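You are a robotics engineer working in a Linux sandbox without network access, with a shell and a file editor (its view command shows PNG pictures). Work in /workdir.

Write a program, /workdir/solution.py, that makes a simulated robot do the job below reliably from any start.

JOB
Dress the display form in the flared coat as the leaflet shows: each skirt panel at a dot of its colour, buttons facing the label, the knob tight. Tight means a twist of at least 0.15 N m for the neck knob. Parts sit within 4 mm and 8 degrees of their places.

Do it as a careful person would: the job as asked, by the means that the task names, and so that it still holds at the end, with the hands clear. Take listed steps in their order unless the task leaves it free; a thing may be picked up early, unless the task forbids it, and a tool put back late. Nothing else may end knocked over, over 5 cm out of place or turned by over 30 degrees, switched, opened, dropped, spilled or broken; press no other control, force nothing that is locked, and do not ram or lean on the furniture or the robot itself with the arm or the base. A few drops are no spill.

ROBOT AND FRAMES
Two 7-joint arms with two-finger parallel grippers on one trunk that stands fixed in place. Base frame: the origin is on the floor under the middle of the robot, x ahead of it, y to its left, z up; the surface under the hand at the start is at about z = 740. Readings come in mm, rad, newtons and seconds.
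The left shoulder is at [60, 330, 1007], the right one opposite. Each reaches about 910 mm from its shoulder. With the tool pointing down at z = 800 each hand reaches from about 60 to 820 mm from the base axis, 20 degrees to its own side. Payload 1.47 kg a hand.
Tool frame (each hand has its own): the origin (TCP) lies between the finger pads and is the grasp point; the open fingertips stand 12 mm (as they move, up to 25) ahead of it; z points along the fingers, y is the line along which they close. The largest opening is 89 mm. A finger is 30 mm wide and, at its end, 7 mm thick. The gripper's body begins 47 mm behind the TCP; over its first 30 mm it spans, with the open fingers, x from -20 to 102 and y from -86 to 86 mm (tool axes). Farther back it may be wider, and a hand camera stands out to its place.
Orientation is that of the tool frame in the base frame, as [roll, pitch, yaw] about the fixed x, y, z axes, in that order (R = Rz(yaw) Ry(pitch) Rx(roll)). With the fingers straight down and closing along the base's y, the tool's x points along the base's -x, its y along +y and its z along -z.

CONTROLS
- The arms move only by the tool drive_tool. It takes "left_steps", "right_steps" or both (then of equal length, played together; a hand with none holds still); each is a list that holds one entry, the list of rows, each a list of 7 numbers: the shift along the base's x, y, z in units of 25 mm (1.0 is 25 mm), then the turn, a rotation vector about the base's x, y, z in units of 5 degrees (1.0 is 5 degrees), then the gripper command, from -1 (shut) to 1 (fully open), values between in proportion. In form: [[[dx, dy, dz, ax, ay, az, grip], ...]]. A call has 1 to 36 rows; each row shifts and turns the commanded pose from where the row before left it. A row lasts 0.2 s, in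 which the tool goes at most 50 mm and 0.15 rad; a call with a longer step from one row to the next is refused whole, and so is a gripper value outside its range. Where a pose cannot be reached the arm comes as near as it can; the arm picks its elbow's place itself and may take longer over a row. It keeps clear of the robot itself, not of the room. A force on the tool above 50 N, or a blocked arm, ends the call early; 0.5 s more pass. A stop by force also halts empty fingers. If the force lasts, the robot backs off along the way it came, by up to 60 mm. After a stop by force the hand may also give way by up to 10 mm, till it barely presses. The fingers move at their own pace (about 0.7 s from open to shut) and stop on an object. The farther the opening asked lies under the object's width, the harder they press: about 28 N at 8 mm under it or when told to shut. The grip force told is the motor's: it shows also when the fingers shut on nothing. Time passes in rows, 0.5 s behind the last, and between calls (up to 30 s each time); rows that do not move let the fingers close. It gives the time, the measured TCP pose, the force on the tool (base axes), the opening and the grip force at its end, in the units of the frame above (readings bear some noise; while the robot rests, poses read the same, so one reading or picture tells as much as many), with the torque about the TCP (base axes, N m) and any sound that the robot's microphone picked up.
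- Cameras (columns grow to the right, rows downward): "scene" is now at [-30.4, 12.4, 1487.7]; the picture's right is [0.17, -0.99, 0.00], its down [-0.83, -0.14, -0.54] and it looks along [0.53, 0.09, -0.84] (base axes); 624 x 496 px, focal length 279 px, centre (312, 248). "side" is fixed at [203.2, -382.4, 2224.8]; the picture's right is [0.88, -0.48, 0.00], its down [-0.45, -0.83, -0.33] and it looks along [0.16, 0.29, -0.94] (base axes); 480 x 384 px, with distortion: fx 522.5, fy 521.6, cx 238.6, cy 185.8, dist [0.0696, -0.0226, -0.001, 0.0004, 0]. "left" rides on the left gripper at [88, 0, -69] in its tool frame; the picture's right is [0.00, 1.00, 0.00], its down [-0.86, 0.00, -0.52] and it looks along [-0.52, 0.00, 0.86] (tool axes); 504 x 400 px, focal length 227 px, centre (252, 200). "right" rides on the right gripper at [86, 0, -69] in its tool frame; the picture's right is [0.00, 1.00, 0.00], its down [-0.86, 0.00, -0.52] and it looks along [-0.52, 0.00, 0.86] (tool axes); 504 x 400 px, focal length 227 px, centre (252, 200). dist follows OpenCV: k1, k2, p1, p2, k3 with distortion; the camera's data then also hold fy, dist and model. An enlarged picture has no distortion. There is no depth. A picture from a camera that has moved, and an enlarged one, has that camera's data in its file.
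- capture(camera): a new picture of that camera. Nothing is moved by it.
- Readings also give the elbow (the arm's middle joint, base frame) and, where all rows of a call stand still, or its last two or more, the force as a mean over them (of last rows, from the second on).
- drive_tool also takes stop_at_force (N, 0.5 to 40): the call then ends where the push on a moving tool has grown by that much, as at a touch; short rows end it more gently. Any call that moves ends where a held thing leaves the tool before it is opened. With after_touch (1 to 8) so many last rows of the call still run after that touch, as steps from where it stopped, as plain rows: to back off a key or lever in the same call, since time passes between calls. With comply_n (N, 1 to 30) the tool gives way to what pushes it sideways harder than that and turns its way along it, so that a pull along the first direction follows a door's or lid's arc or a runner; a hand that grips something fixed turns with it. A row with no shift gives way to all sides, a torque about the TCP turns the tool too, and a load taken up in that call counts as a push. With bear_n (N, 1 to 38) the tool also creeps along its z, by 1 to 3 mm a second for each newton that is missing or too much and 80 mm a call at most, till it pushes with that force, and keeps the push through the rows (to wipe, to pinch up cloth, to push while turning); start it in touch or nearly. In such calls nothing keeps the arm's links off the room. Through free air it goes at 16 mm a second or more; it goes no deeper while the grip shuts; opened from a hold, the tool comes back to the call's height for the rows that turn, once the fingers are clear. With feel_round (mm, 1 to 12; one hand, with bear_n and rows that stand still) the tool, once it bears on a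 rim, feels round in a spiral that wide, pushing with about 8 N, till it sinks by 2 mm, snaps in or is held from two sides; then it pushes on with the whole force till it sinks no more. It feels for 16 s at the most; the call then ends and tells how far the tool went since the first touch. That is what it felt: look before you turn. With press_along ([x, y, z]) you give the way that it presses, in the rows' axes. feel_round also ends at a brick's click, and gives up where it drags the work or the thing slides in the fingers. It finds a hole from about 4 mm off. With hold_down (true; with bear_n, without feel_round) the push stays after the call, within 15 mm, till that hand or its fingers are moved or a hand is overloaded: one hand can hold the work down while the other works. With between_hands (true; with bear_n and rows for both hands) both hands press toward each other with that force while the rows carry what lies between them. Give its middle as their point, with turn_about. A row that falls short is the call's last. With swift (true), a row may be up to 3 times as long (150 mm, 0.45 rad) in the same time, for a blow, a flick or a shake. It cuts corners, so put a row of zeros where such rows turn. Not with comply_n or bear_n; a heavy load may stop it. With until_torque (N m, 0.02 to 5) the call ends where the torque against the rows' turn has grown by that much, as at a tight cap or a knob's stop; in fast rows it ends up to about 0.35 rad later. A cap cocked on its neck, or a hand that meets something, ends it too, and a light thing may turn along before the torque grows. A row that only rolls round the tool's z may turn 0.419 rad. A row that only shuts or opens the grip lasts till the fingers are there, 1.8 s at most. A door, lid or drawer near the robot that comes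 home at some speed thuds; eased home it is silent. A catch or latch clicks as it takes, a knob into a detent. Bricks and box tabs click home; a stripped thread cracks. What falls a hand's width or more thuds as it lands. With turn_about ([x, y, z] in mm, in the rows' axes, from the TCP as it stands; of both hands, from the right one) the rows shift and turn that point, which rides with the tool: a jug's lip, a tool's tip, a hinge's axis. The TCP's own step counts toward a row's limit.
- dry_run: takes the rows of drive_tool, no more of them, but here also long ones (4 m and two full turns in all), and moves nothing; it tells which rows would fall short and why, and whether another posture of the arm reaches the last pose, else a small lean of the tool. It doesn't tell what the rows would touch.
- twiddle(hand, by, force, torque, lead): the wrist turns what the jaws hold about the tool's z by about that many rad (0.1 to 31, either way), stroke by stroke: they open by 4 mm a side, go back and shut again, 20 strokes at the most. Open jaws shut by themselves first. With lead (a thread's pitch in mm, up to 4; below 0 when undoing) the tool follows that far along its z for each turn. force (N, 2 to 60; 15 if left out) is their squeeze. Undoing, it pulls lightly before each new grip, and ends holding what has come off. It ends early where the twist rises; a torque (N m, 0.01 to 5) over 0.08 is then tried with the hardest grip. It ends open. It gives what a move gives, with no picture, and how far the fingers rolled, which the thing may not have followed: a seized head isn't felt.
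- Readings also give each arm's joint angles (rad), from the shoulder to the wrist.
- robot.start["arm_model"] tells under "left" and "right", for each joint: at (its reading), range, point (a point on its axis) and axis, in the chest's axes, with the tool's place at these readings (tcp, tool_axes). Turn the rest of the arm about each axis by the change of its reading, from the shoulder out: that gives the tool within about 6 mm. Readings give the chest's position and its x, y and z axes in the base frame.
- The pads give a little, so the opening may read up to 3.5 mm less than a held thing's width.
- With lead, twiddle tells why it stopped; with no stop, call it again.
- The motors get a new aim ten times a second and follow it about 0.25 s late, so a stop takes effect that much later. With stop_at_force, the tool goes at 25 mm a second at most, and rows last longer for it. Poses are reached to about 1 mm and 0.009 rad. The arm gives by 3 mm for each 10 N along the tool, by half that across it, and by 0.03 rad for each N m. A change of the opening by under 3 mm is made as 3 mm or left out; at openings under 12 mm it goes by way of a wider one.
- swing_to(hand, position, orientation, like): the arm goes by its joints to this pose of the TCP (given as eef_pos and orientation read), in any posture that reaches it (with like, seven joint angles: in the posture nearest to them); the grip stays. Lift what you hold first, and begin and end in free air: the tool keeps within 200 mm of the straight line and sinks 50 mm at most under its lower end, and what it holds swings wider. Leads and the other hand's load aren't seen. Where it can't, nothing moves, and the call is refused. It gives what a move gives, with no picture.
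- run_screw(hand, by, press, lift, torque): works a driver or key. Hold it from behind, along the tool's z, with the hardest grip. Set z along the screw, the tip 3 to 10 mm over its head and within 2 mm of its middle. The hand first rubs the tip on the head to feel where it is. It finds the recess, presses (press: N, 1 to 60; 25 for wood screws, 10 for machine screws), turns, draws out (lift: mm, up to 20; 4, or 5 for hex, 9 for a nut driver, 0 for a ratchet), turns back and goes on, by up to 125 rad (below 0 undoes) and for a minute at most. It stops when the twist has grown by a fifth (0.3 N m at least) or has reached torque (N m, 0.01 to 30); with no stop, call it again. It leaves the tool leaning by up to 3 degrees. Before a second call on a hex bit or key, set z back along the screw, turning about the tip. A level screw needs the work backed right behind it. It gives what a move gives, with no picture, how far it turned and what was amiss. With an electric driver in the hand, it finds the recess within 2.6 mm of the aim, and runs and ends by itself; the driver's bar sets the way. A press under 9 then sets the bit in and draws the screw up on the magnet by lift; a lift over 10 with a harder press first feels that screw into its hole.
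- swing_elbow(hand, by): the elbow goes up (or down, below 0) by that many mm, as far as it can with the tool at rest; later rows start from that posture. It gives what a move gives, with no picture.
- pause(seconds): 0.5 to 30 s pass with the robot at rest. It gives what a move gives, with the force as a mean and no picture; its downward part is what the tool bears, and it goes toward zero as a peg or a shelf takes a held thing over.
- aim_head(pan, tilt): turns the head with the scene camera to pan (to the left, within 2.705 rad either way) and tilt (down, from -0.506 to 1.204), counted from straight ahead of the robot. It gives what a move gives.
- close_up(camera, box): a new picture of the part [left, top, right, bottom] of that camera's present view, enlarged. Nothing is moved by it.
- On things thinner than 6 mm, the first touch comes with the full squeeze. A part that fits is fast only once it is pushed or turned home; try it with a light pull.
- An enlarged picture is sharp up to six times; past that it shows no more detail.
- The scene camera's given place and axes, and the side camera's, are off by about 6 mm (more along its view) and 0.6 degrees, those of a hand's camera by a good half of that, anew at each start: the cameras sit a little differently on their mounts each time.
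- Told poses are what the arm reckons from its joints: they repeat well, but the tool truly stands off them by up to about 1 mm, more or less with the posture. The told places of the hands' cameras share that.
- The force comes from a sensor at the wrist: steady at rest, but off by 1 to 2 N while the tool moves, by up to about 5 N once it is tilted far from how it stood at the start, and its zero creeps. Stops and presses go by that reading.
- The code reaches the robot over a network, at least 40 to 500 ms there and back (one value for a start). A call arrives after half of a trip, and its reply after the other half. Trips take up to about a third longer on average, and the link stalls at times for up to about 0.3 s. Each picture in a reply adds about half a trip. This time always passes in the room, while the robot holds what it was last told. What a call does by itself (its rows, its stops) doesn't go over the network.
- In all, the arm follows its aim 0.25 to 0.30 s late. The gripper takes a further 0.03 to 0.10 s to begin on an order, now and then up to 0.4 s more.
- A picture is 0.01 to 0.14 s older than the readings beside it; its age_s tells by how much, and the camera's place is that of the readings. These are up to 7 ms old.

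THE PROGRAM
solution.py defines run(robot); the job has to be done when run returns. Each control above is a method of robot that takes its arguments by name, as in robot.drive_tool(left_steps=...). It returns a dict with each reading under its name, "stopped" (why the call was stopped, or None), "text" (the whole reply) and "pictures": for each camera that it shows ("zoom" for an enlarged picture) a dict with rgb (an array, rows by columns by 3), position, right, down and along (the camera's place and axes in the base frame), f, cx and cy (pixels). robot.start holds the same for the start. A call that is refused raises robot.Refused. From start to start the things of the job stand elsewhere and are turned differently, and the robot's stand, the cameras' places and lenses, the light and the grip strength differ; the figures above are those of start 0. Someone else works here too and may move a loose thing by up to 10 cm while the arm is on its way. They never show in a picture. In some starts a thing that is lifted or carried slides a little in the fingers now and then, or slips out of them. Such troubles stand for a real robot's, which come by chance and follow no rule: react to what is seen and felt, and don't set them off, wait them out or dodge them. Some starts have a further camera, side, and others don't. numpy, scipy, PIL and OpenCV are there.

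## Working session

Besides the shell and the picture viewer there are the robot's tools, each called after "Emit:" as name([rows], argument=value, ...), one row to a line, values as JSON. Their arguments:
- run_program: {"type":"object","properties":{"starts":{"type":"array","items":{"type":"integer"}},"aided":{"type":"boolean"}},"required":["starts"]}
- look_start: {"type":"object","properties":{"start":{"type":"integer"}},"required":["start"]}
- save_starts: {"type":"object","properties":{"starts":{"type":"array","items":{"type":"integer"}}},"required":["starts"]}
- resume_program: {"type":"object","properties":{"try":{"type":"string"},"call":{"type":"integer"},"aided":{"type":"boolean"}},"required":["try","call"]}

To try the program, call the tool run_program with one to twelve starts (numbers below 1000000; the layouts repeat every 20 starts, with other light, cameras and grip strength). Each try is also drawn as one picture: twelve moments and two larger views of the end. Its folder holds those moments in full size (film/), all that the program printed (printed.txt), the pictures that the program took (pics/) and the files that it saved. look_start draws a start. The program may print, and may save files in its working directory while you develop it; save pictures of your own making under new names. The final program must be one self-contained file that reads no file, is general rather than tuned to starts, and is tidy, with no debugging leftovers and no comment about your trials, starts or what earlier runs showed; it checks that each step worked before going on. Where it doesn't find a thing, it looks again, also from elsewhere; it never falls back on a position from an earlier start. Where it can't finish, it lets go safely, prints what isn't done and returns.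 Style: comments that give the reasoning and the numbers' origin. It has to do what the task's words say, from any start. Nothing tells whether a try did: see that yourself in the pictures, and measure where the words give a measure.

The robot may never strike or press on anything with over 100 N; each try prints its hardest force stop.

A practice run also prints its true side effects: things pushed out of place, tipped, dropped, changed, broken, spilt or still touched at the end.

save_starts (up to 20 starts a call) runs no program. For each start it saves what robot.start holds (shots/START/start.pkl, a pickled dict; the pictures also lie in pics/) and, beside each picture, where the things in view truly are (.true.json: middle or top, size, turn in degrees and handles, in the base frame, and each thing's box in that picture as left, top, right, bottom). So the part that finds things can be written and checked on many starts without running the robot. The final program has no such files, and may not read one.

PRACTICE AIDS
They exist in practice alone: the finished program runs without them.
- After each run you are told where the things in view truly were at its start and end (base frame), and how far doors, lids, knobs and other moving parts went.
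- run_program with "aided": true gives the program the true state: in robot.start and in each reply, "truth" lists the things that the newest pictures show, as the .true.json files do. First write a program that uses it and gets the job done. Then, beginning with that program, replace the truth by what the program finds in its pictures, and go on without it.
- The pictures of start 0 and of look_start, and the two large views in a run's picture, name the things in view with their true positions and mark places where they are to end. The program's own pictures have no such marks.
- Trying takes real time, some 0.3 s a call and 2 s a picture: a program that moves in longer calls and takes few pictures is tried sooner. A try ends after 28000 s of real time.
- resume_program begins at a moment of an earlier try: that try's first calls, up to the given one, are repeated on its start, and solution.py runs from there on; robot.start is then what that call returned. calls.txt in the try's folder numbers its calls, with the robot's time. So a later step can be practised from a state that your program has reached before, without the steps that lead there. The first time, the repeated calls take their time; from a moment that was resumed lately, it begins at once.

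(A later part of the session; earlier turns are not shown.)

```bash
cd /workdir; cat src/e_world.py | head -330
```

```text
# ---------------------------------------------------------------------------------------------
# The table and what is on it
# ---------------------------------------------------------------------------------------------

# How unsure a pose is before a fit: mm along x, y, z, then rad about them.
RESTING = (5, 5, 1.5, 0.02, 0.02, 0.15)
TIPPED = (5, 5, 4, 0.15, 0.15, 0.15)
SETTLED = (0.3, 0.006)
ASKEW = (10, 0.3)
MAT_THICKNESS = 9.0

# What a picture seems to show at one spot: the ways that a thing may lie there, the likeliest first.
Sighting = namedtuple("Sighting", "merit things view")


class Thing(Body):
    """A thing of the job. It lies by itself, or it rides on a carrier: an arm or another thing."""

    def __init__(self, kind, T):
        self.kind, self.shape = kind, kind.shape
        self.carrier, self.own = None, [Link(T)]
        self.rested = T                         # where it was before it was taken up
        self.seat, self.sits = None, False      # the seat that it was left in, and whether it sits well

    @property
    def links(self):
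        return (self.carrier.links if self.carrier else []) + self.own

    @property
    def middle(self):
        return apply(self.T, self.kind.middle)

    @property
    def corners(self):
        return apply(self.T, self.kind.skin[::len(self.kind.skin) // 150])

    def rides(self, other):
        """Whether it moves with the other, an arm or a thing."""
        return other is self or (self.carrier is not None and (
            self.carrier is other or (isinstance(self.carrier, Thing) and self.carrier.rides(other))))

    def put(self, T, carrier=None):
        self.carrier = carrier
        self.own = [Link(inv(chained(carrier.links)) @ T if carrier else T)]

    def loosen(self, sigma, frame=None):
        """Lets fits move it by about sigma in a frame's axes; by default, level ones at its middle."""
        frame = pose(self.middle) if frame is None else frame
        base = chained(self.carrier.links) if self.carrier else np.eye(4)
        self.own = [Link(inv(base) @ frame, sigma), Link(inv(frame) @ self.T)]
        return self

    def distance(self, points):
        return self.kind.bulk.distance(apply(inv(self.T), points))


class World:
    def __init__(self, rig):
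        self.rig, self.arms = rig, list(rig.arms.values())
        self.things, self.form = [], None
        self.table, self.mat, self.mat_half = 740.0, None, None
        self.scene_camera = Link(camera_pose(rig.now["pictures"]["scene"]), (7.0, 0.011))
        self.casts = {}
        # Till it has been seen, everything as high as the form may stand anywhere on the table.
        self.clutter = [Shape().box(320, 1300, -900, 900, 440, 1040)]

    def obstacles(self, but=None):
        """All that stands still, without one thing and what rides on it."""
        ground = [lambda points: points[..., 2] - self.table]
        if self.mat is not None:
            ground.append(block(self.mat @ shift(z=-20), np.r_[self.mat_half + 1.5, 20]))
        standing = [t for t in self.things if not any(map(t.rides, (but, *self.arms)))]
        return ground + [t.distance for t in self.clutter + standing]

    def beyond_mat(self, points):
        """How far points lie outside the mat's outline; below zero inside it."""
        return (np.abs(apply(inv(self.mat), points)[..., :2]) - self.mat_half).max(-1)

    def over_table(self, point):
        """The table's front edge is near the mat's; to the sides and behind it reaches farther."""
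        return self.beyond_mat(point) < 200 and apply(inv(self.mat), point)[0] > -self.mat_half[0] - 40

    def set_down(self, kind, T):
        """T, raised or lowered till the thing touches the mat or the table."""
        skin = apply(T, kind.skin)
        return shift(z=np.max(self.table + MAT_THICKNESS * (self.beyond_mat(skin) < 0) - skin[:, 2])) @ T

    # --- pictures

    def blockers(self):
        return self.things + [Body(Balls(np.vstack([arm.balls() for arm in self.arms])))]

    def photo(self, arm, points=None, margin=10.0):
        """A picture from an arm's camera, or without an arm from the head's, enlarged to show the
        points with a margin (mm) round them."""
        name = arm.name if arm else "scene"
        # Calibrated on the form alone, the head's camera stays some mm off elsewhere, picture by picture.
        head = Link(self.scene_camera.T, (1.5, 0.002)) if self.scene_camera.sigma is None else self.scene_camera
        links = arm.links + [arm.mount] if arm else [head]
        whole = self.rig.robot.start["pictures"][name]
        size = np.array(whole["rgb"].shape[1::-1])
        c = apply(inv(chained(links)), np.zeros((0, 3)) if points is None else points)
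        c = c[c[:, 2] > 30]
        share = 1.0
        if len(c):
            pixels = np.clip(whole["f"] * c[:, :2] / c[:, 2:] + [whole["cx"], whole["cy"]], 0, size)
            extent = np.ptp(pixels, axis=0) + 2 * margin * whole["f"] / np.median(c[:, 2])
            share = max(1 / 6, *(extent / size))     # it is sharp up to six times
        if share > 0.9:
            picture = self.rig.call("capture", camera=name)["pictures"][name]
        else:
            corner = np.clip((pixels.min(0) + pixels.max(0) - share * size) / 2, 0, (1 - share) * size)
            box = [int(v) for v in (*corner, *(corner + share * size))]
            picture = self.rig.call("close_up", camera=name, box=box)["pictures"]["zoom"]
        if name not in self.casts:
            # Each camera's first picture shows the mat, the greenest thing by far.
            tint = tints(cv2.blur(picture["rgb"], (5, 5))[::2, ::2]).reshape(-1, 3)
            tint = tint[tint[:, 2] > 3.6]
            self.casts[name] = np.median(tint[tint[:, 0] < np.percentile(tint[:, 0], 1.5) + 0.06], 0) - MAT_TINT
        return View(picture, links, self.blockers(), self.casts[name])

    def park(self, arm):
        if np.abs(arm.q - Arm.REST).max() > 0.5 or gap(arm.tool, arm.tool_at(Arm.REST))[0] > 40:
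            arm.swing(Arm.REST, self.obstacles())

    def vantage(self, arm, centre, distance, directions, sights=None, rolls=range(0, 360, 40)):
        """Brings an arm's camera to look at centre from the best of these directions that it can
        reach. Gives the direction, or None. Of the points in sights, most must then be in view."""
        obstacles, options = self.obstacles(), []
        held = [t.distance for t in self.things if t.carrier is arm.other]
        blockers = [b for b in self.things if b.carrier is not arm] + [Body(Balls(arm.other.balls()))]
        for rank, direction in enumerate(directions):
            eye = centre + distance * direction
            if sights is not None:
                hidden = [b.shape.hides(apply(inv(b.T), sights), apply(inv(b.T), eye)) for b in blockers]
                if np.any(hidden, 0).mean() > 0.3:
                    continue
            for roll in rolls:
                # The fingers fill the picture's lower part, so centre is put a little above its middle.
                C = pose(eye, axes(-direction, np.cross(Z + 1e-3 * X, direction))) @ turn(Z, roll * DEG) @ turn(X, -0.15)
                T = C @ inv(arm.mount.T)
                hand = placed(np.vstack([hand_balls(arm.width), arm.load]), T)
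                if clearance(hand, obstacles + held) > 20:
                    options += [(cost + 0.4 * rank, q, direction) for q, cost in arm.best_postures(T, obstacles + held, arm.q)]
            if options and min(o[0] for o in options) < 2.5 + 0.4 * rank:
                break
        for _, q, direction in sorted(options, key=lambda o: o[0])[:3]:
            if arm.route(q, obstacles + held) is not None:
                arm.swing(q, obstacles + held)
                return direction
        return None

    def overlook(self, centre, distance, elevations, avoid=None, arms=None):
        """Has the nearer hand that can look at a spot, from the side of its shoulder if possible, and
        from well off the direction avoid. Gives the arm and the direction, or None twice."""
        for arm in sorted(arms or self.arms, key=lambda a: np.linalg.norm(a.shoulder - centre)):
            if len(arm.load):
                continue
            home = np.arctan2(*(arm.shoulder - centre)[1::-1])
            directions = [heading(home + a * DEG, e * DEG) for e in elevations for a in (0, 45, -45, 90, -90)]
            directions = [d for d in directions if avoid is None or d @ avoid < np.cos(35 * DEG)]
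            self.park(arm.other)
            direction = self.vantage(arm, centre, distance, directions, centre + ring(15, 12, n=6))
            if direction is not None:
                return arm, direction
        return None, None

    # --- finding things

    def ways_to_lie(self, kind, T, eye):
        """A pose found at the mat's level may truly be on the mat, beside it, or tipped over its edge."""
        middle = apply(T, kind.middle)
        beyond = self.beyond_mat(middle)
        outward = unit([self.beyond_mat(middle + d) - beyond for d in np.eye(3)])
        tipped = -8 < beyond < kind.radius and kind not in (FORM, RACK)
        ways = []
        for angle in (0, 12, 22, 32) if tipped else (0,):
            U = pose(middle) @ turn(np.cross(Z, outward), angle * DEG) @ pose(-middle) @ T
            drop = self.set_down(kind, U)[2, 3] - U[2, 3]
            ways.append((pose(drop * (middle - eye) / (middle - eye)[2]) @ U, TIPPED if tipped or T[2, 2] < 0.3 else RESTING))
        return ways

    @staticmethod
    def colour_share(thing, view):
        """The share of a thing's visible surface that has the right colour; small marks count for more."""
        skin, colours = (a[::len(a) // 800] for a in (thing.kind.skin, thing.kind.colours))
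        likeness, seen = view.colours(apply(thing.T, skin), thing)
        seen &= ~thing.shape.hides(skin, apply(inv(thing.T), view.T[:3, 3])) & (colours != ANY)
        # Points that crowd together in the picture, as on a surface seen edge-on, count as one.
        cells = np.round(view.project(apply(thing.T, skin)) / (4 * view.scale(thing.middle))) @ [1, 1e4]
        _, cell = np.unique(cells, return_inverse=True)
        weight = seen / np.maximum(np.bincount(cell, seen), 1)[cell]
        weight /= np.sqrt(np.bincount(colours, weight, 6) + 1)[colours]
        return weight @ likeness[np.arange(len(skin)), colours] / (weight.sum() + 1e-9)

    def merit(self, thing, views, doubt, free=None):
        """Fits a thing, with what rides on it, to pictures. Gives the share of the edges that were found,
        less where the colours are wrong. A true fit has about 0.9, a false one under 0.6."""
        riders = [t for t in self.things if t.rides(thing) and t is not thing]
        pairs = [(view, t) for t in [thing] + riders for view in views]
        shares, counts = np.array(fit(pairs, doubt, 5, free)).T
        shares *= [min(1.0, self.colour_share(t, view) / 0.7) for view, t in pairs]
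        return shares @ counts / max(counts.sum(), 25)

    @staticmethod
    def evidence(merit, thing, views):
        """The plain back of a panel fits the outline of its front as well, so of two fits the better is
        the one that explains more edges. The way that a thing lies in the kit is a little likelier."""
        count = sum(len(view.outline(thing)[0]) for view in views)
        return (merit - 0.3) * count ** 0.4 * (1.1 if thing.kind.lying(thing.T) is thing.kind.rests[0] else 1)

    def taken(self, kind, T):
        return any(np.mean(t.distance(apply(T, kind.skin[::20])) < 0) > 0.3 for t in self.things)

    def sighting(self, kind, view, spot):
        """Fits a kind of thing to the picture at one spot, in each way that it can lie."""
        tried, fits = [], []
        for _, T in sorted(colour_search(view, kind, np.r_[spot[:2], self.mat[2, 3]], 25), key=lambda g: -g[0]):
            alike = [U for U in tried if kind.lying(U) is kind.lying(T)]
            if len(alike) < 3 and all(max(gap(T, U) * np.array([1, kind.radius])) > 15 for U in alike):
                tried.append(T)
                for U, sigma in self.ways_to_lie(kind, T, view.T[:3, 3]):
                    thing = Thing(kind, U).loosen(sigma)
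                    slide(view, thing, thing.own[0], 5)
                    fits.append((self.merit(thing, [view], 4), thing))
        fits.sort(key=lambda f: -self.evidence(*f, [view]))
        return Sighting(fits[0][0] if fits else 0, [thing for _, thing in fits[:5]], view)

    def sightings(self, kind, view, centres, half, count=1):
        """Looks for so many things of a kind in a picture, round these spots. Gives all that may be one."""
        guesses = [g for c in centres for g in colour_search(view, kind, np.r_[c[:2], self.mat[2, 3]], half)]
        tried, found = [], []
        for _, T in sorted(guesses, key=lambda g: -g[0]):
            spot = apply(T, kind.middle)
            if all(np.linalg.norm(spot - s) > 30 for s in tried) and self.over_table(spot) and not self.taken(kind, T):
                tried.append(spot)
                found.append(self.sighting(kind, view, spot))
                if len(found) >= count + 6 or sum(s.merit > 0.86 for s in found) >= count:
                    break
        return [s for s in found if s.merit > 0.3]

    def second_look(self, sighting):
        """Looks at the spot from nearby and from another side. Two pictures also give the pose of a thing
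        that leans on something: the best fit so far is jolted and fitted again. Gives the thing, or None."""
        kind, spot, views = sighting.things[0].kind, sighting.things[0].middle, [sighting.view]
        arm, _ = self.overlook(spot, 230, (55, 70, 40), avoid=unit(views[0].T[:3, 3] - spot))
        guesses = [thing.T for thing in sighting.things]
        if arm:
            views.append(self.photo(arm, spot + ring(kind.radius, 0, n=8), 35))
            guesses += [thing.T for thing in self.sighting(kind, views[1], spot).things]
        rng, best = np.random.default_rng(0), (-np.inf, 0, None)
        for i in range(len(guesses) + 50):
            if i < len(guesses):
                thing = Thing(kind, guesses[i]).loosen(TIPPED)
            elif arm and best[1] < 0.84:
                T = (best[2].T if i % 2 else guesses[rng.integers(len(guesses))]) @ pose(kind.middle)
                T = T @ pose(rng.normal(0, 6, 3), spin(rng.normal(0, 10 / kind.radius, 3))) @ pose(-kind.middle)
                thing = Thing(kind, T).loosen(ASKEW)
                slide(views[i // 2 % 2], thing, thing.own[0], 8)
            else:
                break
            merit = self.merit(thing, views, 6)
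            best = max(best, (self.evidence(merit, thing, views), merit, thing), key=lambda b: b[0])
        return Thing(kind, best[2].T) if best[1] > 0.68 else None

    def look_at(self, kind, T):
        """Looks for a thing at about the pose T, whatever holds it up there. Gives it, or None."""
        thing = Thing(kind, T).loosen(TIPPED)
        view = self.photo(self.overlook(thing.middle, 300, (55, 70, 40))[0], thing.corners, 35)
        slide(view, thing, thing.own[0], 8)
        merit = self.merit(thing, [view], 4)
        return self.second_look(Sighting(merit, [thing], view)) if merit > 0.35 else None

    def tiles(self, rows, columns):
        """Spots spread over the mat and the table beside and behind it."""
        x, y = self.mat_half
        return [apply(self.mat, (u, v, 0)) for u in np.linspace(-x - 30, x + 130, 2 * rows + 1)[1::2]
                for v in np.linspace(-y - 170, y + 170, 2 * columns + 1)[1::2]]

    def search(self, kinds, near=None):
        """Finds one thing for each entry of kinds and adds it to the things: first with the head's camera,
        then from above with a hand's, and then once more from a lower angle. Gives the kinds not found."""
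        missing = list(kinds)

        def add(thing, views):
            if thing and not self.taken(thing.kind, thing.T):
                thing.put(thing.T)
                missing.remove(thing.kind)
                for things in (self.things, *(view.blockers for view in views)):
                    things.append(thing)

        def look(pictures, half):
            views, doubtful = [view for view, _ in pictures], []
            for kind in dict.fromkeys(missing):
                seen = [s for view, centres in pictures for s in self.sightings(kind, view, centres, half, missing.count(kind))]
                for sighting in sorted(seen, key=lambda s: -s.merit):
                    # One picture will do for a thing that lies untouched, the way that the kit is laid out.
                    thing = sighting.things[0]
                    if near is None and sighting.merit > 0.74 and kind.lying(thing.T) is kind.rests[0] and kind in missing:
                        add(thing, views)
                    else:
                        doubtful.append(sighting)
            looks = len(missing) + 1
            for sighting in sorted(doubtful, key=lambda s: -s.merit):
                thing = sighting.things[0]
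                if looks and thing.kind in missing and not self.taken(thing.kind, thing.T):
                    looks -= 1
                    add(self.second_look(sighting), views)

        tiles = np.array(self.tiles(2, 4))
        if near is None:
            for arm in self.arms:
                self.park(arm)
            look([(self.photo(None, centres, 170), centres) for centres in (tiles[[0, 1, 4, 5]], tiles[[2, 3, 6, 7]])], 160)
            spots = sorted(tiles, key=lambda c: (c[0] > self.mat[0, 3], -abs(c[1] - self.mat[1, 3])))
        else:
            spots = [np.r_[near[:2], self.mat[2, 3]]] + sorted(tiles, key=lambda c: np.linalg.norm(c - near))
        for elevations in ((80, 60), (50, 35)):
            for centre in spots:
                if missing and (arm := self.overlook(centre, 380, elevations)[0]):
                    look([(self.photo(arm, centre + ring(210, 0, n=8)), [centre])], 175)
        return missing

    # --- the first look round

    def find_mat(self, view):
        grid = survey_grid(np.array([600, 0, self.table + MAT_THICKNESS]), 340, 2.5)
        likeness, _ = view.colours(grid)
        green = np.uint8(view.inside(view.project(grid)) & (likeness[..., GREEN] > 0.5))
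        _, labels, stats, _ = cv2.connectedComponentsWithStats(cv2.morphologyEx(green, cv2.MORPH_OPEN, np.ones((3, 3))))
```

```bash
cd /workdir; cat src/e_world.py | tail -n +331; cat src/f_plan.py
```

```text
        if len(stats) < 2 or stats[1:, 4].max() < 10000:
            raise Failed("the mat is not to be seen")
        (x, y), sides, angle = cv2.minAreaRect(np.float32(grid[labels == 1 + stats[1:, 4].argmax(), :2]))
        quarters = round(angle / 90)
        self.mat = shift(x, y, grid[0, 0, 2]) @ turn(Z, (angle - 90 * quarters) * DEG)
        self.mat_half = np.roll(sides, quarters) / 2 + 1

    def find_form(self):
        """Finds the form, and by seeing it from several sides, how the cameras really sit on their mounts."""
        overview = self.photo(None, apply(self.mat, rectangle(-200, 200, -260, 260, 100)), 60)
        seen = self.sightings(FORM, overview, self.tiles(2, 4)[1:3] + self.tiles(2, 4)[5:7], 160)
        if not seen:
            raise Failed("the display form is not to be seen")
        form = max(seen, key=lambda s: s.merit).things[0]
        self.form, self.things = form, [form]
        # From here on the unseen things are taken to be as high as the sleeve stand, and the leaflet behind.
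        self.clutter = [Shape().box(-600, 600, -900, 900, -125, 125, T=self.mat)
                        .box(self.mat_half[0], 600, -400, 400, 0, 250, T=self.mat)
                        .loft(ring(130, 0), ring(40, 290), T=form.T)]
        centre, views = apply(form.T, (0, 0, 100)), []
        for arm in self.arms:
            self.park(arm.other)
            home, rolls = np.arctan2(*(arm.shoulder - centre)[1::-1]), np.arange(0, 360, 30)
            for swing, elevation in ((-45, 35), (35, 40), (0, 70), (0, 45)):
                directions = [heading(home + (arm.side * -swing + a) * DEG, (elevation + e) * DEG)
                              for a, e in ((0, 0), (15, 8), (-15, 8), (0, 16))]
                # The last view is taken with the hand rolled a quarter turn from the one before.
                if (swing, elevation) == (0, 45) and views:
                    level = axes(-directions[0], np.cross(Z, directions[0]))
                    roll = yaw_of(level.T @ views[-1].T[:3, :3]) / DEG
                    rolls = roll + np.array([70, 100, -70, -100])
                if self.vantage(arm, centre, 340, directions, rolls=rolls) is not None:
                    views.append(self.photo(arm, form.corners, 35))
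            if sum(v.links[-1] is arm.mount for v in views) < 3:
                raise Failed(f"the {arm.name} hand cannot look at the form")
        tries, start = [], form.T
        for yaw in np.arange(0, FACE, 6 * DEG):
            form.put(start @ turn(Z, yaw))
            form.loosen((20, 20, 10, 0.005, 0.005, 0.1))
            tries.append((home_in(views[0], form, form.own[0], 30), form.T))
        T = max(tries, key=lambda t: t[0])[1]
        form.put(pose(T[:3, 3]) @ turn(Z, yaw_of(T)))
        form.loosen((30, 30, 10, 0.001, 0.001, 0.1))
        pairs = [(view, form) for view in views + [overview]]
        for doubt in (22, 8):
            # Each view is first laid on the form by itself; the joint fit then shares out its error.
            for view, _ in pairs:
                link = view.links[0]
                firm, link.sigma = link.sigma, np.repeat((15, 0.012), 3)
                home_in(view, form, link, doubt)
                link.sigma = firm
            fit(pairs, 1.5)
        self.read_marks(views)
        shares = [share for share, _ in fit(pairs, 1.0)]
        if np.median(shares) < 0.6:
            raise Failed("the form does not fit its pictures")
        for arm in self.arms:
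            arm.mount = Link(arm.mount.T)
        self.scene_camera = Link(self.scene_camera.T)
        self.table = form.T[2, 3] - BASE - MAT_THICKNESS

    def find_form_again(self, doubt):
        """The form, with all that is on it, has been moved by up to doubt (mm) and may have turned."""
        for arm in self.arms:
            if not len(arm.load):
                self.park(arm)
        form = self.form
        view = self.photo(None, form.corners, 30 + doubt)

        def stand(T):
            form.put(pose((*T[:2, 3], self.table + MAT_THICKNESS + BASE)) @ turn(Z, yaw_of(T)))
            form.loosen((10, 10, 0.5, 0.002, 0.002, 0.1), form.T)

        def tried(T):
            stand(T)
            slide(view, form, form.own[0], 22)
            stand(form.T)
            return self.merit(form, [view], 4, form.own[:1]), form.T

        start, steps = form.T, survey_grid(np.zeros(3), int(doubt / 33), 36.0).reshape(-1, 3)
        _, T = max((tried(pose(step) @ start) for step in steps), key=lambda t: t[0])
        # The coat can look alike from several faces; a larger turn is believed only if it fits clearly better.
        merit, T = max((tried(pose(T[:3, 3], start[:3, :3]) @ turn(Z, a * DEG)) for a in range(-176, 180, 8)),
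                       key=lambda t: t[0] - 0.05 * (gap(start, t[1])[1] / FACE) ** 0.5)
        stand(T if merit > 0.55 else start)
        if merit <= 0.55:
            raise Failed("the form is not to be found again")

    def base_views(self):
        """Pictures of the form's base: one from the head, and as long as more are asked for, from all round."""
        rim = apply(self.form.T, ring(100, -8))
        for arm in self.arms:
            self.park(arm)
        yield self.photo(None, rim)
        for azimuth in (180, 120, 240, 60, 300, 0):
            arm = self.arms[azimuth >= 180]
            self.park(arm.other)
            directions = [heading((azimuth + a) * DEG, e * DEG) for e in (40, 55) for a in (0, 30, -30)]
            if self.vantage(arm, rim.mean(0) + 70 * heading(azimuth * DEG), 280, directions) is not None:
                yield self.photo(arm, rim)

    def read_marks(self, views):
        """Turns the form's x axis to the gold label on its rim, and reads which faces have the red dots."""
        def shown(points, weights):
            """The mean of a mix of tints over the pictures that show these points."""
            values = np.concatenate([tint[seen] @ weights for tint, seen in (v.surface(self.form, points) for v in views)])
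            return values.mean() if len(values) >= len(points) else np.nan

        # The label is yellower and lighter than the dark wood of the rim.
        rim = np.array([100.5 * heading(a * DEG) + z * Z for a in range(-13, 14, 2) for z in (-5, -8, -11)])
        for view in self.base_views():
            views = views + [view]
            gold = np.array([shown(apply(turn(Z, k * FACE), rim), (0, 1, 0.5)) for k in range(10)])
            if np.nanmax(gold) > np.nanmedian(gold) + 0.14:
                break
        else:
            raise Failed("the FRONT label is not to be seen")
        self.form.put(self.form.T @ turn(Z, np.nanargmax(gold) * FACE))
        self.form.loosen((30, 30, 10, 0.001, 0.001, 0.1))
        dots = np.array([dot(k) for k in range(10)])
        first = int(shown(dots[1::2], (1, 0, 0)) > shown(dots[0::2], (1, 0, 0)))
        self.faces = {RED: range(first, 10, 2), PALE: range(1 - first, 10, 2)}

    def find_clutter(self):
        """What else stands on the table: a heap of red cloth, and behind the mat the printed leaflet."""
        for arm in self.arms:
            self.park(arm)
        view = self.photo(None, np.array(self.tiles(2, 4)[4:]), 200)
        self.clutter = []
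        # The cloth is a dome about 70 mm high, so its outline is read at half that height.
        grid = survey_grid(self.mat[:3, 3] + 20 * Z, 200, 4.0)
        likeness, seen = view.colours(grid)
        red = cv2.morphologyEx(np.uint8(seen & (likeness[..., RED] > 0.5)), cv2.MORPH_OPEN, np.ones((5, 5)))
        _, labels, stats, _ = cv2.connectedComponentsWithStats(cv2.morphologyEx(red, cv2.MORPH_CLOSE, np.ones((5, 5))))
        for k in 1 + np.flatnonzero(stats[1:, 4] > 300):
            (x, y), radius = cv2.minEnclosingCircle(np.float32(grid[labels == k, :2]))
            self.clutter.append(Shape().loft(*(ring(share * radius, self.table + z, at=(x, y), n=12) for share, z in ((0.9, 0), (0.5, 75)))))
        tries, shape = [], leaflet_shape()
        for y in range(-240, 241, 80):
            for yaw in range(-24, 25, 8):
                guess = self.mat @ shift(self.mat_half[0] + 80, y, -MAT_THICKNESS) @ turn(Z, yaw * DEG)
                card = Body(shape, Link(guess, (60, 60, 0.5, 0.002, 0.02, 0.1)))
                slide(view, card, card.links[0], 55)
                share, count = fit([(view, card)], 14, free=card.links)[0]
                tries.append(((share - 0.5) * count, share, card.T))
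        _, share, T = max(tries, key=lambda t: t[0])
        # If it is not to be made out, all of the strip behind the mat is avoided.
        half, T = (214, T) if share > 0.6 else (400, self.mat @ shift(self.mat_half[0], 0, -MAT_THICKNESS))
        self.clutter.append(Shape().loft(rectangle(-8, 260, -half, half, 0), rectangle(150, 260, -half, half, 260), T=T))

    def survey(self):
        for arm in self.arms:
            arm.move(shift(z=max(0.0, 1130 - arm.tool[2, 3])) @ arm.tool)
        for arm in sorted(self.arms, key=lambda a: -a.side * a.tool[1, 3]):
            self.park(arm)
        self.find_mat(self.photo(None))
        self.find_form()
        for arm in self.arms:
            self.park(arm)
        self.find_mat(self.photo(None, apply(self.mat, rectangle(*np.outer(self.mat_half, (-1, 1)).ravel(), 0)), 40))
        missing = self.search([RACK, *[PANELS[RED]] * 5, *[PANELS[PALE]] * 5, BELT, BODICE, COLLAR, DISC, KNOB])
        if missing:
            raise Failed("not to be found: " + ", ".join(kind.name for kind in missing))
        rack = self.of(RACK)[0]
        rack.shape = RACK.bulk
        self.things += [Thing(SLEEVE, rack.T @ hook) for hook in HOOKS]
        self.find_clutter()

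    def of(self, kind):
        return [t for t in self.things if t.kind is kind]
# ---------------------------------------------------------------------------------------------
# Planning: which arm takes a thing, and how, so that it can also put it where it goes
# ---------------------------------------------------------------------------------------------

# T is the tool's pose in the thing's axes; the fingers come and go at the opening.
Grip = namedtuple("Grip", "T width opening cost")
# A pose T at which a thing is taken or left, and the poses by which it gets from there to free air.
Stop = namedtuple("Stop", "T way thing tag", defaults=(None, None))
# How an arm serves a stop: the step by which the open hand backs off to free air, its posture there,
# and its posture at the end of the way.
Station = namedtuple("Station", "cost arm grip stop back q_back q_out")
Transfer = namedtuple("Transfer", "cost take leave")


def pinch(foot, up, side, lean, width, spare, cost, rise=1.5):
    """A grip on a line that rises from foot. The hand leans toward side, where its camera is, or away
    from it. The pads' lowest corner stays rise above foot, with the line well inside the pads."""
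    up, side, way = unit(up), unit(side), 1 if lean >= 0 else -1
    back = np.cos(lean) * up + np.sin(lean) * side
    across = np.cos(lean) * side - np.sin(lean) * up
    corner = foot + rise * up + way * np.interp(abs(lean) / DEG, (0, 12, 45, 78, 90), (15, 7, 0, -7, -15)) * side
    return Grip(pose(corner - way * 15 * across + tip(width) * back, axes(-back, across)), width, width + spare, cost)


def panel_grips(kind):
    """By the rib, with the camera toward the tab: only so does it see the hole and the pin. One that
    lies rib down is taken by the edges of its narrow end, to be turned over."""
    out, slope = unit([1, 0, FLARE]), unit([-FLARE, 0, 1])
    grips = [pinch(np.array([9.83 - FLARE * z, 0, z]), out, slope, lean * DEG, 10.1, 14, abs(lean) / 25 + extra)
             for z, extra in ((-45, 0), (-75, 0.6)) for lean in (0, 15, 28, 40, -15, -30, -45)]
    for rest in kind.rests[1:]:
        up, plate = rest[2, :3], np.array([8.8 + 22 * FLARE, 0, -22])
        foot, along = plate - apply(rest, plate)[2] * up, slope - (slope @ up) * up
        grips += [pinch(foot, up, np.sign(lean) * along, lean * DEG, 24.5, 20, 3) for lean in (30, 20, -50, -62)]
    return grips


def ring_grips(diameter, leans):
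    return [pinch(np.zeros(3), Z, X, lean * DEG, diameter, 14, abs(lean) / 25 + extra, rise)
            for lean in leans for rise, extra in ((1.5, 0), (4.0, 1.5))]


def bodice_grips():
    """By the neck; or, for one that lies with its neck out of reach, across the chest, where the sides
    are nearly parallel."""
    return [pinch(82.8 * Z, Z, heading(a * DEG), lean * DEG, 22, 16, abs(lean) / 30 + abs(np.sin(a * DEG)) / 2, 2.5)
            for a in range(0, 360, 45) for lean in (0, 20, -20, -40) + ((-60, -75, -90, 40, 60) if a % 180 == 0 else ())] + [
        pinch(54 * Z - 12 * up, up, -np.sign(lean) * Z, lean * DEG, 77.5, OPEN - 77.5, 3)
        for up in (X, -X) for lean in (20, 35, 50, -20, -35, -50)]


def sleeve_grips():
    """By the top of the tube, from outside and above; obliquely, where the outside faces away from the
    robot; or, for one that lies, across the tube's lower part."""
    grips, axis = [], TUBE[:3, 2]
    for way in (1, -1):
        grips += [pinch(np.array([9.5, 0, -9]), X, way * Z, way * lean * DEG, 21.4, 12, abs(lean - 50) / 40 + (way < 0))
                  for lean in (0, 30, 50, 70, 90)]
        for side in (1, -1):
            out = TUBE[:3, :3] @ heading(side * 40 * DEG)
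            grips += [pinch(apply(TUBE, (0, 0, -35)) - 7.5 * out, out, way * axis, way * lean * DEG, 20.3, 8, 2 - way / 2)
                      for lean in (25, 45, 60)]
            grips += [pinch(apply(TUBE, (0, -9.4 * side, -62)), side * Y, way * axis, lean * DEG, 19.5, 8, 3 + abs(lean) / 40)
                      for lean in (0, 25, -25, 45, -45)]
    return grips


GRIPS = {
    **{kind: panel_grips(kind) for kind in PANELS.values()},
    BELT: ring_grips(57.8, (-62, -66, 0, -30)),      # only the first two let the post pass the hand
    COLLAR: ring_grips(31.9, (0, 15, -15, 28, -30, -45)),
    DISC: ring_grips(30, (0, 15, -15, 28, -30, -45)),
    KNOB: ring_grips(25.6, (0, 15, -15, 28, -30, -45)),
    BODICE: bodice_grips(),
    SLEEVE: sleeve_grips(),
    FORM: [pinch(196 * Z, Z, side, lean * DEG, width, 18, abs(lean) / 40 + extra, 0)
           for side, width, extra in ((Y, 7, 0), (-Y, 7, 0), (X, 12, 0.3), (-X, 12, 0.3)) for lean in (0, 25, -25, 45, -65)],
}


def variants(kind, T):
    """Round things may be held and seated at any turn."""
    return [T @ turn(Z, a * DEG) for a in (range(0, 360, 30) if kind.period == 0 else (0,))]


def carry_cost(arm, a, b):
    return 0.12 * np.abs(b - a).sum() + max(0.0, arm.strays(a, b) - 40) / 50


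class Planner:
    """Plans for one kind of thing and one state of the table."""

    def __init__(self, world, kind):
        self.world, self.kind, self.known = world, kind, {}

    def stations(self, arm, grip, stops):
        """The ways in which an arm can serve any of the stops with this grip."""
        for stop in stops:
            if (arm, id(grip), id(stop)) not in self.known:
                self.known[arm, id(grip), id(stop)] = list(self._stations(arm, grip, stop)), grip, stop
        return [station for stop in stops for station in self.known[arm, id(grip), id(stop)][0]]

    def _stations(self, arm, grip, stop):
        tool = stop.T @ grip.T
        way = [T @ grip.T for T in stop.way]
        if not all(arm.may_reach(T) for T in (tool, way[-1])):
            return
        if self.kind is KNOB and stop.tag and (grip.T[2, 2] > -0.999 or np.hypot(*grip.T[:2, 3]) > 2):
            return      # the wrist can only screw it on about the tool's own axis
        obstacles = self.world.obstacles(but=stop.thing)
        itself = [t.distance for t in self.world.things if t.carrier is stop.thing is not None]
        itself.append(Thing(self.kind, stop.T).distance)
        for back in (shift(z=-d) for d in (45, 70, 100)):
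            if clearance(placed(hand_balls(grip.opening), tool @ back), obstacles + itself) > 18:
                break
        room = 500.0
        for width, path, things in ((grip.opening, [tool @ back], obstacles + itself), (grip.width, way, obstacles)):
            poses = np.array([tool] + [between(A, B, t) for A, B in zip([tool] + path, path)
                                       for t in np.linspace(1, 0, int(gap(A, B)[0] / 15) + 1, endpoint=False)])
            balls = placed(hand_balls(width), poses)
            # The fingers are placed to a millimetre; the rest of the hand is to keep 3 mm more.
            balls[..., 3] += 3 * (balls[..., 3] > 10)
            room = min(room, clearance(balls, things).min())
            if room < 0.5:
                return
        for q, cost in arm.best_postures(tool, obstacles + itself, other=Arm.REST, count=3):
            q_back = arm.follow(q, [tool @ back], obstacles, Arm.REST)
            q_out = None if q_back is None else arm.follow(q, way, obstacles, Arm.REST)
            if q_out is not None:
                yield Station(cost + max(0, 1.3 - room), arm, grip, stop, back, q_back, q_out)

    def delivery(self, arm, grip, targets):
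        """The best station at which an arm can leave what it holds now, or None."""
        return min(self.stations(arm, grip, targets), default=None,
                   key=lambda station: station.cost + carry_cost(arm, arm.q, station.q_out))

    def transfer(self, sources, targets, grips):
        """The cheapest way to take the thing at one of the sources and leave it at one of the targets."""
        best = None
        for grip in sorted(grips, key=lambda g: g.cost):
            if best and best.cost < grip.cost + 2:
                break
            for arm in self.world.arms:
                for take in self.stations(arm, grip, sources):
                    for leave in self.stations(arm, grip, targets):
                        cost = grip.cost + take.cost + leave.cost
                        if best is None or cost < best.cost:
                            cost += carry_cost(arm, take.q_out, leave.q_out)
                            best = Transfer(cost, take, leave) if best is None or cost < best.cost else best
        return best
```

```bash
cd /workdir; cat src/g_job.py
```

```text
# ---------------------------------------------------------------------------------------------
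# Handling
# ---------------------------------------------------------------------------------------------

# A place in the coat: the pose T in the axes of the thing that bears it.
Seat = namedtuple("Seat", "base T")

# The way out of a seat, in its axes: first to just above the pin, post or slot, then to free air.
WAYS = {**dict.fromkeys(PANELS.values(), ((0, 0, 12), (22, 0, 32))), BELT: ((0, 0, 132), (0, 0, 155)),
        BODICE: ((0, 0, 120), (0, 0, 142)), SLEEVE: ((0, 0, 24), (25, 0, 44)), COLLAR: ((0, 0, 21), (0, 0, 58)),
        DISC: ((0, 0, 20), (0, 0, 45)), KNOB: ((0, 0, 12), (0, 0, 35))}
# A panel is offered with its hem 5 mm out, so that the tab lands first and the hem then swings in.
OFFERS = dict.fromkeys(PANELS.values(), turn(Y, -2.5 * DEG))
IN_HAND = (2.0, 0.8, 2.0, 0.04, 0.1, 0.04)      # between the pads a thing can slide and pivot
NUDGED = (0.7, 0.7, 0.4, 0.002, 0.002, 0.004)   # the form from one picture to the next
FORM_WEIGHT = 13.5  # N, as the wrist feels it
GIVE = 0.5          # mm that the outstretched arm gives for each N
PITCH = 1.0         # of the stud's thread
TIGHT = 0.24        # N m: the 0.15 asked for, with room for the sensor's error; the form's weight holds more


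class Astray(Failed):
    """A thing is not where it was thought to be."""

    def __init__(self, thing):
        super().__init__(f"the {thing.kind.name} has gone astray")
        self.thing = thing


def misfit(kind, T, goal):
    """How far a thing at T is from the goal: mm at its origin or its middle, and the angle."""
    d = inv(goal) @ T
    points = np.array([np.zeros(3), kind.middle])
    angle = np.arccos(np.clip(d[2, 2], -1, 1)) if kind.period == 0 else np.linalg.norm(rotvec(d))
    return np.linalg.norm(apply(d, points) - points, axis=1).max(), angle


class Dresser:
    def __init__(self, robot):
        self.rig = Rig(robot)
        self.world = World(self.rig)
        self.grip, self.missed = None, []       # the grip in use, and those that have failed

    # --- looking

    def views(self, arm, points, margin=15.0):
        """Pictures of these points from the hand's camera and, unless the arm hides them, the head's."""
        w = self.world
        eye = w.scene_camera.T[:3, 3]
        free = w.blockers()[-1].shape.hides(points, eye).mean() < 0.7
        return [w.photo(camera, points, margin) for camera in ([arm, None] if free else [arm])]

    def refit(self, thing, views, sigma, frame, guesses=(), good=0.8):
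        """Fits a thing where it should be, and if that is poor, from other guesses (poses in frame's axes)."""
        links = [k for view in views for k in view.links] + (thing.carrier.links if thing.carrier else [])

        def restore(T, poses):
            for link, link_pose in zip(links, poses):
                link.T = link_pose
            thing.put(T, thing.carrier)

        start, first, best = thing.T, [k.T for k in links], (-1,)
        for guess in (None, np.eye(4), *guesses):
            restore(start if guess is None else frame @ guess @ inv(frame) @ start, first)
            thing.loosen(sigma, frame)
            if guess is not None:
                slide(views[0], thing, thing.own[0], 10)
                thing.own[0].prior = thing.own[0].T
                for view in views[1:]:
                    slide(view, thing, view.links[0], 6)
            best = max(best, (self.world.merit(thing, views, 3), thing.T, [k.T for k in links]), key=lambda b: b[0])
            if best[0] > good:
                break
        restore(*best[1:])
        if thing.kind is BODICE:        # only the colour of the placket tells its front from its back
            front = sum(self.world.colour_share(thing, view) for view in views)
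            thing.put(best[1] @ turn(Z, np.pi), thing.carrier)
            if sum(self.world.colour_share(thing, view) for view in views) < front + 0.08:
                thing.put(best[1], thing.carrier)
        return best[0]

    def check_hold(self, arm, thing, views=None):
        """Makes sure that the hand still holds the thing and, given pictures, measures how."""
        if arm.width < arm.order + 3:
            raise Astray(thing)
        if views:
            pivots = [turn(Y, a * DEG) for a in (10, -10, 20, -20, 32, -32, 45, -45)]
            if self.refit(thing, views, IN_HAND, arm.tool @ shift(z=20), pivots) < 0.5:
                raise Failed(f"the {thing.kind.name} is not to be made out in the hand")
            self.note_load(arm, thing)

    @staticmethod
    def note_load(arm, thing):
        points = apply(inv(arm.tool) @ thing.T, thing.kind.hull)
        arm.load = np.column_stack([points, np.full(len(points), 2.0)])

    def measure_coat(self, views, *also, but=None):
        """Fits the form with all that is on it, together with these things, which the caller has loosened.
        What the cameras' places are off by then drops out of the one's pose relative to the other."""
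        form = self.world.form
        coat = [t for t in self.world.things if t.rides(form) and t not in (*also, but)]
        start = form.T
        for doubt in (2.5, 8, 25):
            form.loosen(np.multiply(NUDGED, np.array([doubt / 2.5] * 2 + [1, 1, 1, doubt / 2.5]) ** 1.5), form.T)
            if doubt > 10:
                slide(views[-1], form, form.own[0], doubt)
            pairs = [(view, t) for t in coat + list(also) for view in views]
            shares, counts = np.array(fit(pairs, min(doubt, 6))[:len(views) * len(coat)]).T
            if shares @ counts > 0.6 * counts.sum() > 20:
                return
        form.put(start)
        raise Astray(form)

    # --- where things are taken and left

    @staticmethod
    def targets(kind, seats):
        stops = []
        for seat in seats:
            for T in variants(kind, seat.T):
                offer = OFFERS.get(kind, np.eye(4))
                way = [seat.base.T @ T @ shift(*p) @ offer for p in WAYS[kind]]
                stops.append(Stop(seat.base.T @ T @ offer, way, None, Seat(seat.base, T)))
        return stops

    @staticmethod
    def sources(thing):
        stops = []
        for T in variants(thing.kind, thing.T):
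            if thing.seat is None:
                way = [shift(z=45) @ T]
            else:
                seat = thing.seat.base.T @ thing.seat.T
                way = [pose(apply(seat, p), T[:3, :3]) for p in WAYS[thing.kind]]
            stops.append(Stop(T, way, thing))
        return stops

    # --- the moves

    def reach(self, station):
        """Goes to a thing, looks once more, and brings the open fingers round it. Tells whether they are."""
        w, arm, grip, stop = self.world, station.arm, station.grip, station.stop
        thing = stop.thing
        thing.put(stop.T, thing.carrier)
        w.park(arm.other)
        arm.grip(grip.opening)
        arm.swing(station.q_back, w.obstacles())
        views = self.views(arm, thing.corners)
        level = thing.seat is None and w.beyond_mat(thing.middle) < -thing.kind.radius
        if thing is w.form:
            self.measure_coat(views)
        elif self.refit(thing, views, RESTING if level else TIPPED, pose(thing.middle)) < 0.6:
            raise Astray(thing)
        if max(misfit(thing.kind, thing.T, stop.T) / np.array([4, 4 * DEG])) > 1:
            return False
        if thing.kind.period == 0:
            thing.put(pose(thing.T[:3, 3], axes(thing.T[:3, 2], stop.T[:3, 0])), thing.carrier)
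        tool = thing.T @ grip.T
        if arm.move(tool @ shift(z=-15), stop_at_force=6) and not arm.move(tool, speed=10, stop_at_force=3):
            arm.move(arm.tool @ shift(z=-0.7))
        if gap(arm.tool, tool)[0] < 3:
            return True
        self.missed.append(id(grip.T))
        arm.move(tool @ station.back)
        return False

    def clasp(self, station):
        """Goes to a thing and grips it. Tells whether it holds it."""
        arm, grip, thing = station.arm, station.grip, station.stop.thing
        if not self.reach(station):
            return False
        if not -4 < arm.grip(grip.width - 9) - grip.width < 1.5 + 0.1 * grip.width:
            self.missed.append(id(grip.T))
            self.release(station, thing, thing.carrier)
            return False
        self.grip, thing.seat, thing.rested = grip, None, thing.T
        thing.put(arm.tool @ inv(grip.T), arm)
        self.note_load(arm, thing)
        return True

    def lift(self, station):
        arm, stop = station.arm, station.stop
        way = [T @ inv(stop.T) @ arm.tool for T in stop.way]
        arm.move(way[0], speed=25, stop_at_force=20)
        self.check_hold(arm, stop.thing)
        if way[1:]:
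            arm.move(*way[1:], speed=70)

    @staticmethod
    def release(station, thing, carrier=None):
        arm = station.arm
        thing.put(thing.T, carrier)
        arm.load = np.zeros((0, 4))
        arm.grip(station.grip.opening)
        arm.move(arm.aim @ station.back, speed=50)

    def sight(self, arm, thing, seat):
        """Measures the held thing and its seat in the same pictures. Gives the tool's pose in the thing's axes."""
        goal = seat.base.T @ seat.T
        self.check_hold(arm, thing)
        views = self.views(arm, np.vstack([thing.corners, apply(goal @ inv(thing.T), thing.corners)]), 25)
        self.check_hold(arm, thing, views)
        if seat.base is not self.world.form:
            seat.base.loosen(SETTLED)
        self.measure_coat(views, thing.loosen(np.multiply(IN_HAND, 0.5), arm.tool @ shift(z=20)))
        return inv(thing.T) @ arm.tool

    def insert(self, station, thing):
        """Lines a held thing up over its seat by sight and lowers it. Tells whether it is home."""
        arm, seat, kind = station.arm, station.stop.tag, thing.kind
        offer, (hover, outside) = OFFERS.get(kind, np.eye(4)), WAYS[kind]

        def at(*offset):
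            return seat.base.T @ seat.T @ shift(*offset) @ offer

        hold = self.sight(arm, thing, seat)
        if max(gap(hold, station.grip.T) / np.array([6, 8 * DEG])) > 1:
            return False
        for _ in range(3):
            for speed in (50, 15, 15, 15):
                if not arm.move(at(*hover) @ hold, speed=speed, stop_at_force=5):
                    arm.move(at(*outside) @ hold, speed=25, stop_at_force=12)
                    raise Astray(self.world.form)       # nothing should be in the way so far out
                hold = self.sight(arm, thing, seat)
                miss = inv(at(*hover)) @ thing.T
                if np.linalg.norm(miss[:2, 3]) < 1.0 and misfit(kind, miss, np.eye(4))[1] < 1.2 * DEG:
                    break
            # Slowly till it has entered; the stop at a touch comes 0.25 s late.
            entered = max(0.7, hover[2] - 35)
            if arm.move(at(*hover) @ hold, at(0, 0, entered) @ hold, speed=6, stop_at_force=3) and entered > 1:
                if arm.move(at(0, 0, 8) @ hold, speed=20, stop_at_force=5):
                    arm.move(at(0, 0, 0.7) @ hold, speed=6, stop_at_force=3)
            hold = self.sight(arm, thing, seat)
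            height = (inv(at()) @ thing.T)[2, 3]
            if kind is KNOB:
                return height < hover[2] - 3 and np.linalg.norm((inv(at()) @ thing.T)[:2, 3]) < 2
            if 2.5 < height < hover[2] - 9:      # it has entered, and only rubs
                arm.move(shift(z=0.7 - height) @ arm.tool, speed=12, stop_at_force=9)
                hold = self.sight(arm, thing, seat)
            if max(misfit(kind, thing.T, at()) / np.array([3, 6 * DEG])) < 1:
                return True
            arm.move(shift(z=at(*hover)[2, 3] - thing.T[2, 3]) @ arm.tool, speed=25, stop_at_force=12)
            hold = self.sight(arm, thing, seat)
        arm.move(at(*outside) @ hold, speed=50, stop_at_force=8)
        return False

    def lay_down(self, station, thing):
        arm, stop = station.arm, station.stop
        arm.swing(station.q_out, self.world.obstacles())
        self.check_hold(arm, thing, self.views(arm, thing.corners))
        hold = inv(thing.T) @ arm.tool
        if max(gap(hold, station.grip.T) / np.array([6, 8 * DEG])) < 1:
            arm.move(shift(z=6) @ stop.T @ hold, stop_at_force=6)
            arm.move(shift(z=-2) @ stop.T @ hold, speed=8, stop_at_force=3)
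            self.check_hold(arm, thing)
            self.release(station, thing)
            if thing.kind.lying(stop.T)[2, :3] @ stop.T[2, :3] < 0.99:     # it was let go to tip over
                raise Astray(thing)

    def screw(self, station, knob):
        """Turns the knob, which is between the fingers, down the stud. It is tight once the wrist has
        felt the twist rise with the knob on the disc; higher up, that means that it has caught askew."""
        arm, form, tight = station.arm, self.world.form, False
        knob.put(knob.T, form)
        for _ in range(8):
            start = arm.tool[2, 3]
            stopped = self.rig.call("twiddle", hand=arm.name, by=31, lead=PITCH, torque=TIGHT)["stopped"]
            arm.aim, arm.order, arm.load = arm.tool, arm.width, np.zeros((0, 4))
            knob.put(shift(z=arm.tool[2, 3] - start) @ knob.T, form)
            self.inspect(arm, knob)
            height = (inv(form.T @ knob.seat.T) @ knob.T)[2, 3]
            if stopped and "twist" in stopped:
                tight = height < 2
                if tight:
                    break
                self.rig.call("twiddle", hand=arm.name, by=-2 * np.pi, lead=-PITCH, force=40)
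                arm.aim, arm.order = arm.tool, arm.width
                arm.grip(station.grip.opening)
            centred = pose(apply(knob.T, (0, 0, station.grip.T[2, 3])), axes(-Z, arm.tool[:3, 0]))
            arm.move(centred, speed=10, stop_at_force=5)
        self.release(station, knob, form)
        knob.sits = self.inspect(arm, knob) and tight

    def off_seat(self, thing, views):
        """Measures a thing on the form. Gives the share that it uses of the 4 mm and 8 degrees allowed."""
        self.measure_coat(views, but=thing)
        seat, start = thing.seat.base.T @ thing.seat.T, thing.T
        # A free fit can slide along the line of sight, onto the edges beside the thing's own. It counts
        # only where it explains the pictures better than a fit that stays near the seat.
        thing.put(seat, thing.carrier)
        merit, near = self.world.merit(thing.loosen((0.7, 0.012), seat), views, 1.2), thing.T
        thing.put(start, thing.carrier)
        free = self.refit(thing, views, (1.5, 0.03), start, [inv(start) @ seat], good=1)
        if max(merit, free) < 0.5:
            raise Astray(thing)
        if merit > free - 0.03:
            thing.put(near, thing.carrier)
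        thing.loosen(SETTLED, thing.T)
        return max(misfit(thing.kind, thing.T, thing.seat.base.T @ thing.seat.T) / np.array([4, 8 * DEG]))

    def inspect(self, arm, thing):
        return self.off_seat(thing, self.views(arm, thing.corners, 25)) < 0.75

    def review(self, kinds):
        """Looks at the coat from both sides and from the front, since the hand may have pushed one part
        while it set the next. A part that no picture shows well keeps its last measure."""
        w, views = self.world, []
        things = [t for t in w.things if t.kind in kinds and t.sits]
        corners = np.vstack([t.corners for t in things])
        for arm in w.arms:
            w.park(arm.other)
            directions = [heading(arm.side * a * DEG, e * DEG) for a in (90, 110, 135, 160) for e in (55, 40)]
            if w.vantage(arm, corners.mean(0), 280, directions) is not None:
                views.append(w.photo(arm, corners, 20))
        w.park(w.arms[-1])
        views.append(w.photo(None, corners, 20))
        self.measure_coat(views)
        for thing in things:
            good = [view for view in views if len(view.outline(thing)[0]) > 30]
            thing.sits = not good or self.off_seat(thing, good) < 0.9

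    def haul(self, station):
        """Takes the form along its way, hanging by its post just clear of the mat. The pads can barely
        hold its weight. Where it has slid down the hand rises again before the next step, for if it
        drags, the post wrenches the jaws open."""
        arm, form, way = station.arm, station.stop.thing, station.stop.way
        unloaded, width, ground, risen = arm.reading("contact_force")[2], arm.width, form.T[2, 3], 0
        for A, B in zip(way[:1] + way, way):
            lacking = FORM_WEIGHT - (unloaded - arm.reading("contact_force")[2])
            rise = GIVE * lacking + 1.5 if lacking > 1.5 else 0
            if risen + rise > 28 or abs(arm.width - width) > 1.5:
                break
            risen += rise
            arm.move(shift(z=rise) @ B @ inv(A) @ arm.tool, speed=70, trim=True)
        arm.move(shift(z=-risen) @ arm.tool, speed=8, trim=True, stop_at_force=FORM_WEIGHT - 2)
        self.release(station, form)
        form.put(shift(z=ground - form.T[2, 3]) @ form.T)

    def move_form(self, angle, position):
        """Turns the form by the angle and brings it to the position, in as many strokes as the wrist needs."""
        w, form = self.world, self.world.form
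        for _ in range(8):
            start, planner = form.T, Planner(w, FORM)
            step = (position - start[:3, 3]) * [1, 1, 0]
            if abs(angle) < 3 * DEG and np.linalg.norm(step) < 4:
                return
            for share in (1, 0.67, 0.5, 0.34, 0.2):
                count = int(share * max(abs(angle) / (20 * DEG), np.linalg.norm(step) / 20)) + 2
                way = [pose(t * step + 6 * Z) @ start @ turn(Z, t * angle) for t in np.linspace(0, share, count)]
                stops, obstacles = [Stop(start, way, form)], w.obstacles(but=form)
                stations = [s for arm in w.arms for grip in self.grips(FORM) for s in planner.stations(arm, grip, stops)
                            if arm.follow(s.q_out, [way[-1] @ grip.T @ s.back], obstacles, Arm.REST) is not None]
                if stations:
                    break
            else:
                raise Failed("the form's post is out of reach")
            station = min(stations, key=lambda s: s.cost + s.grip.cost)
            if self.clasp(station):
                self.haul(station)
            w.find_form_again(0)
            angle -= share * angle / 2 + wrap(yaw_of(form.T) - yaw_of(start) - share * angle / 2)
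        raise Failed("the form cannot be turned")
```

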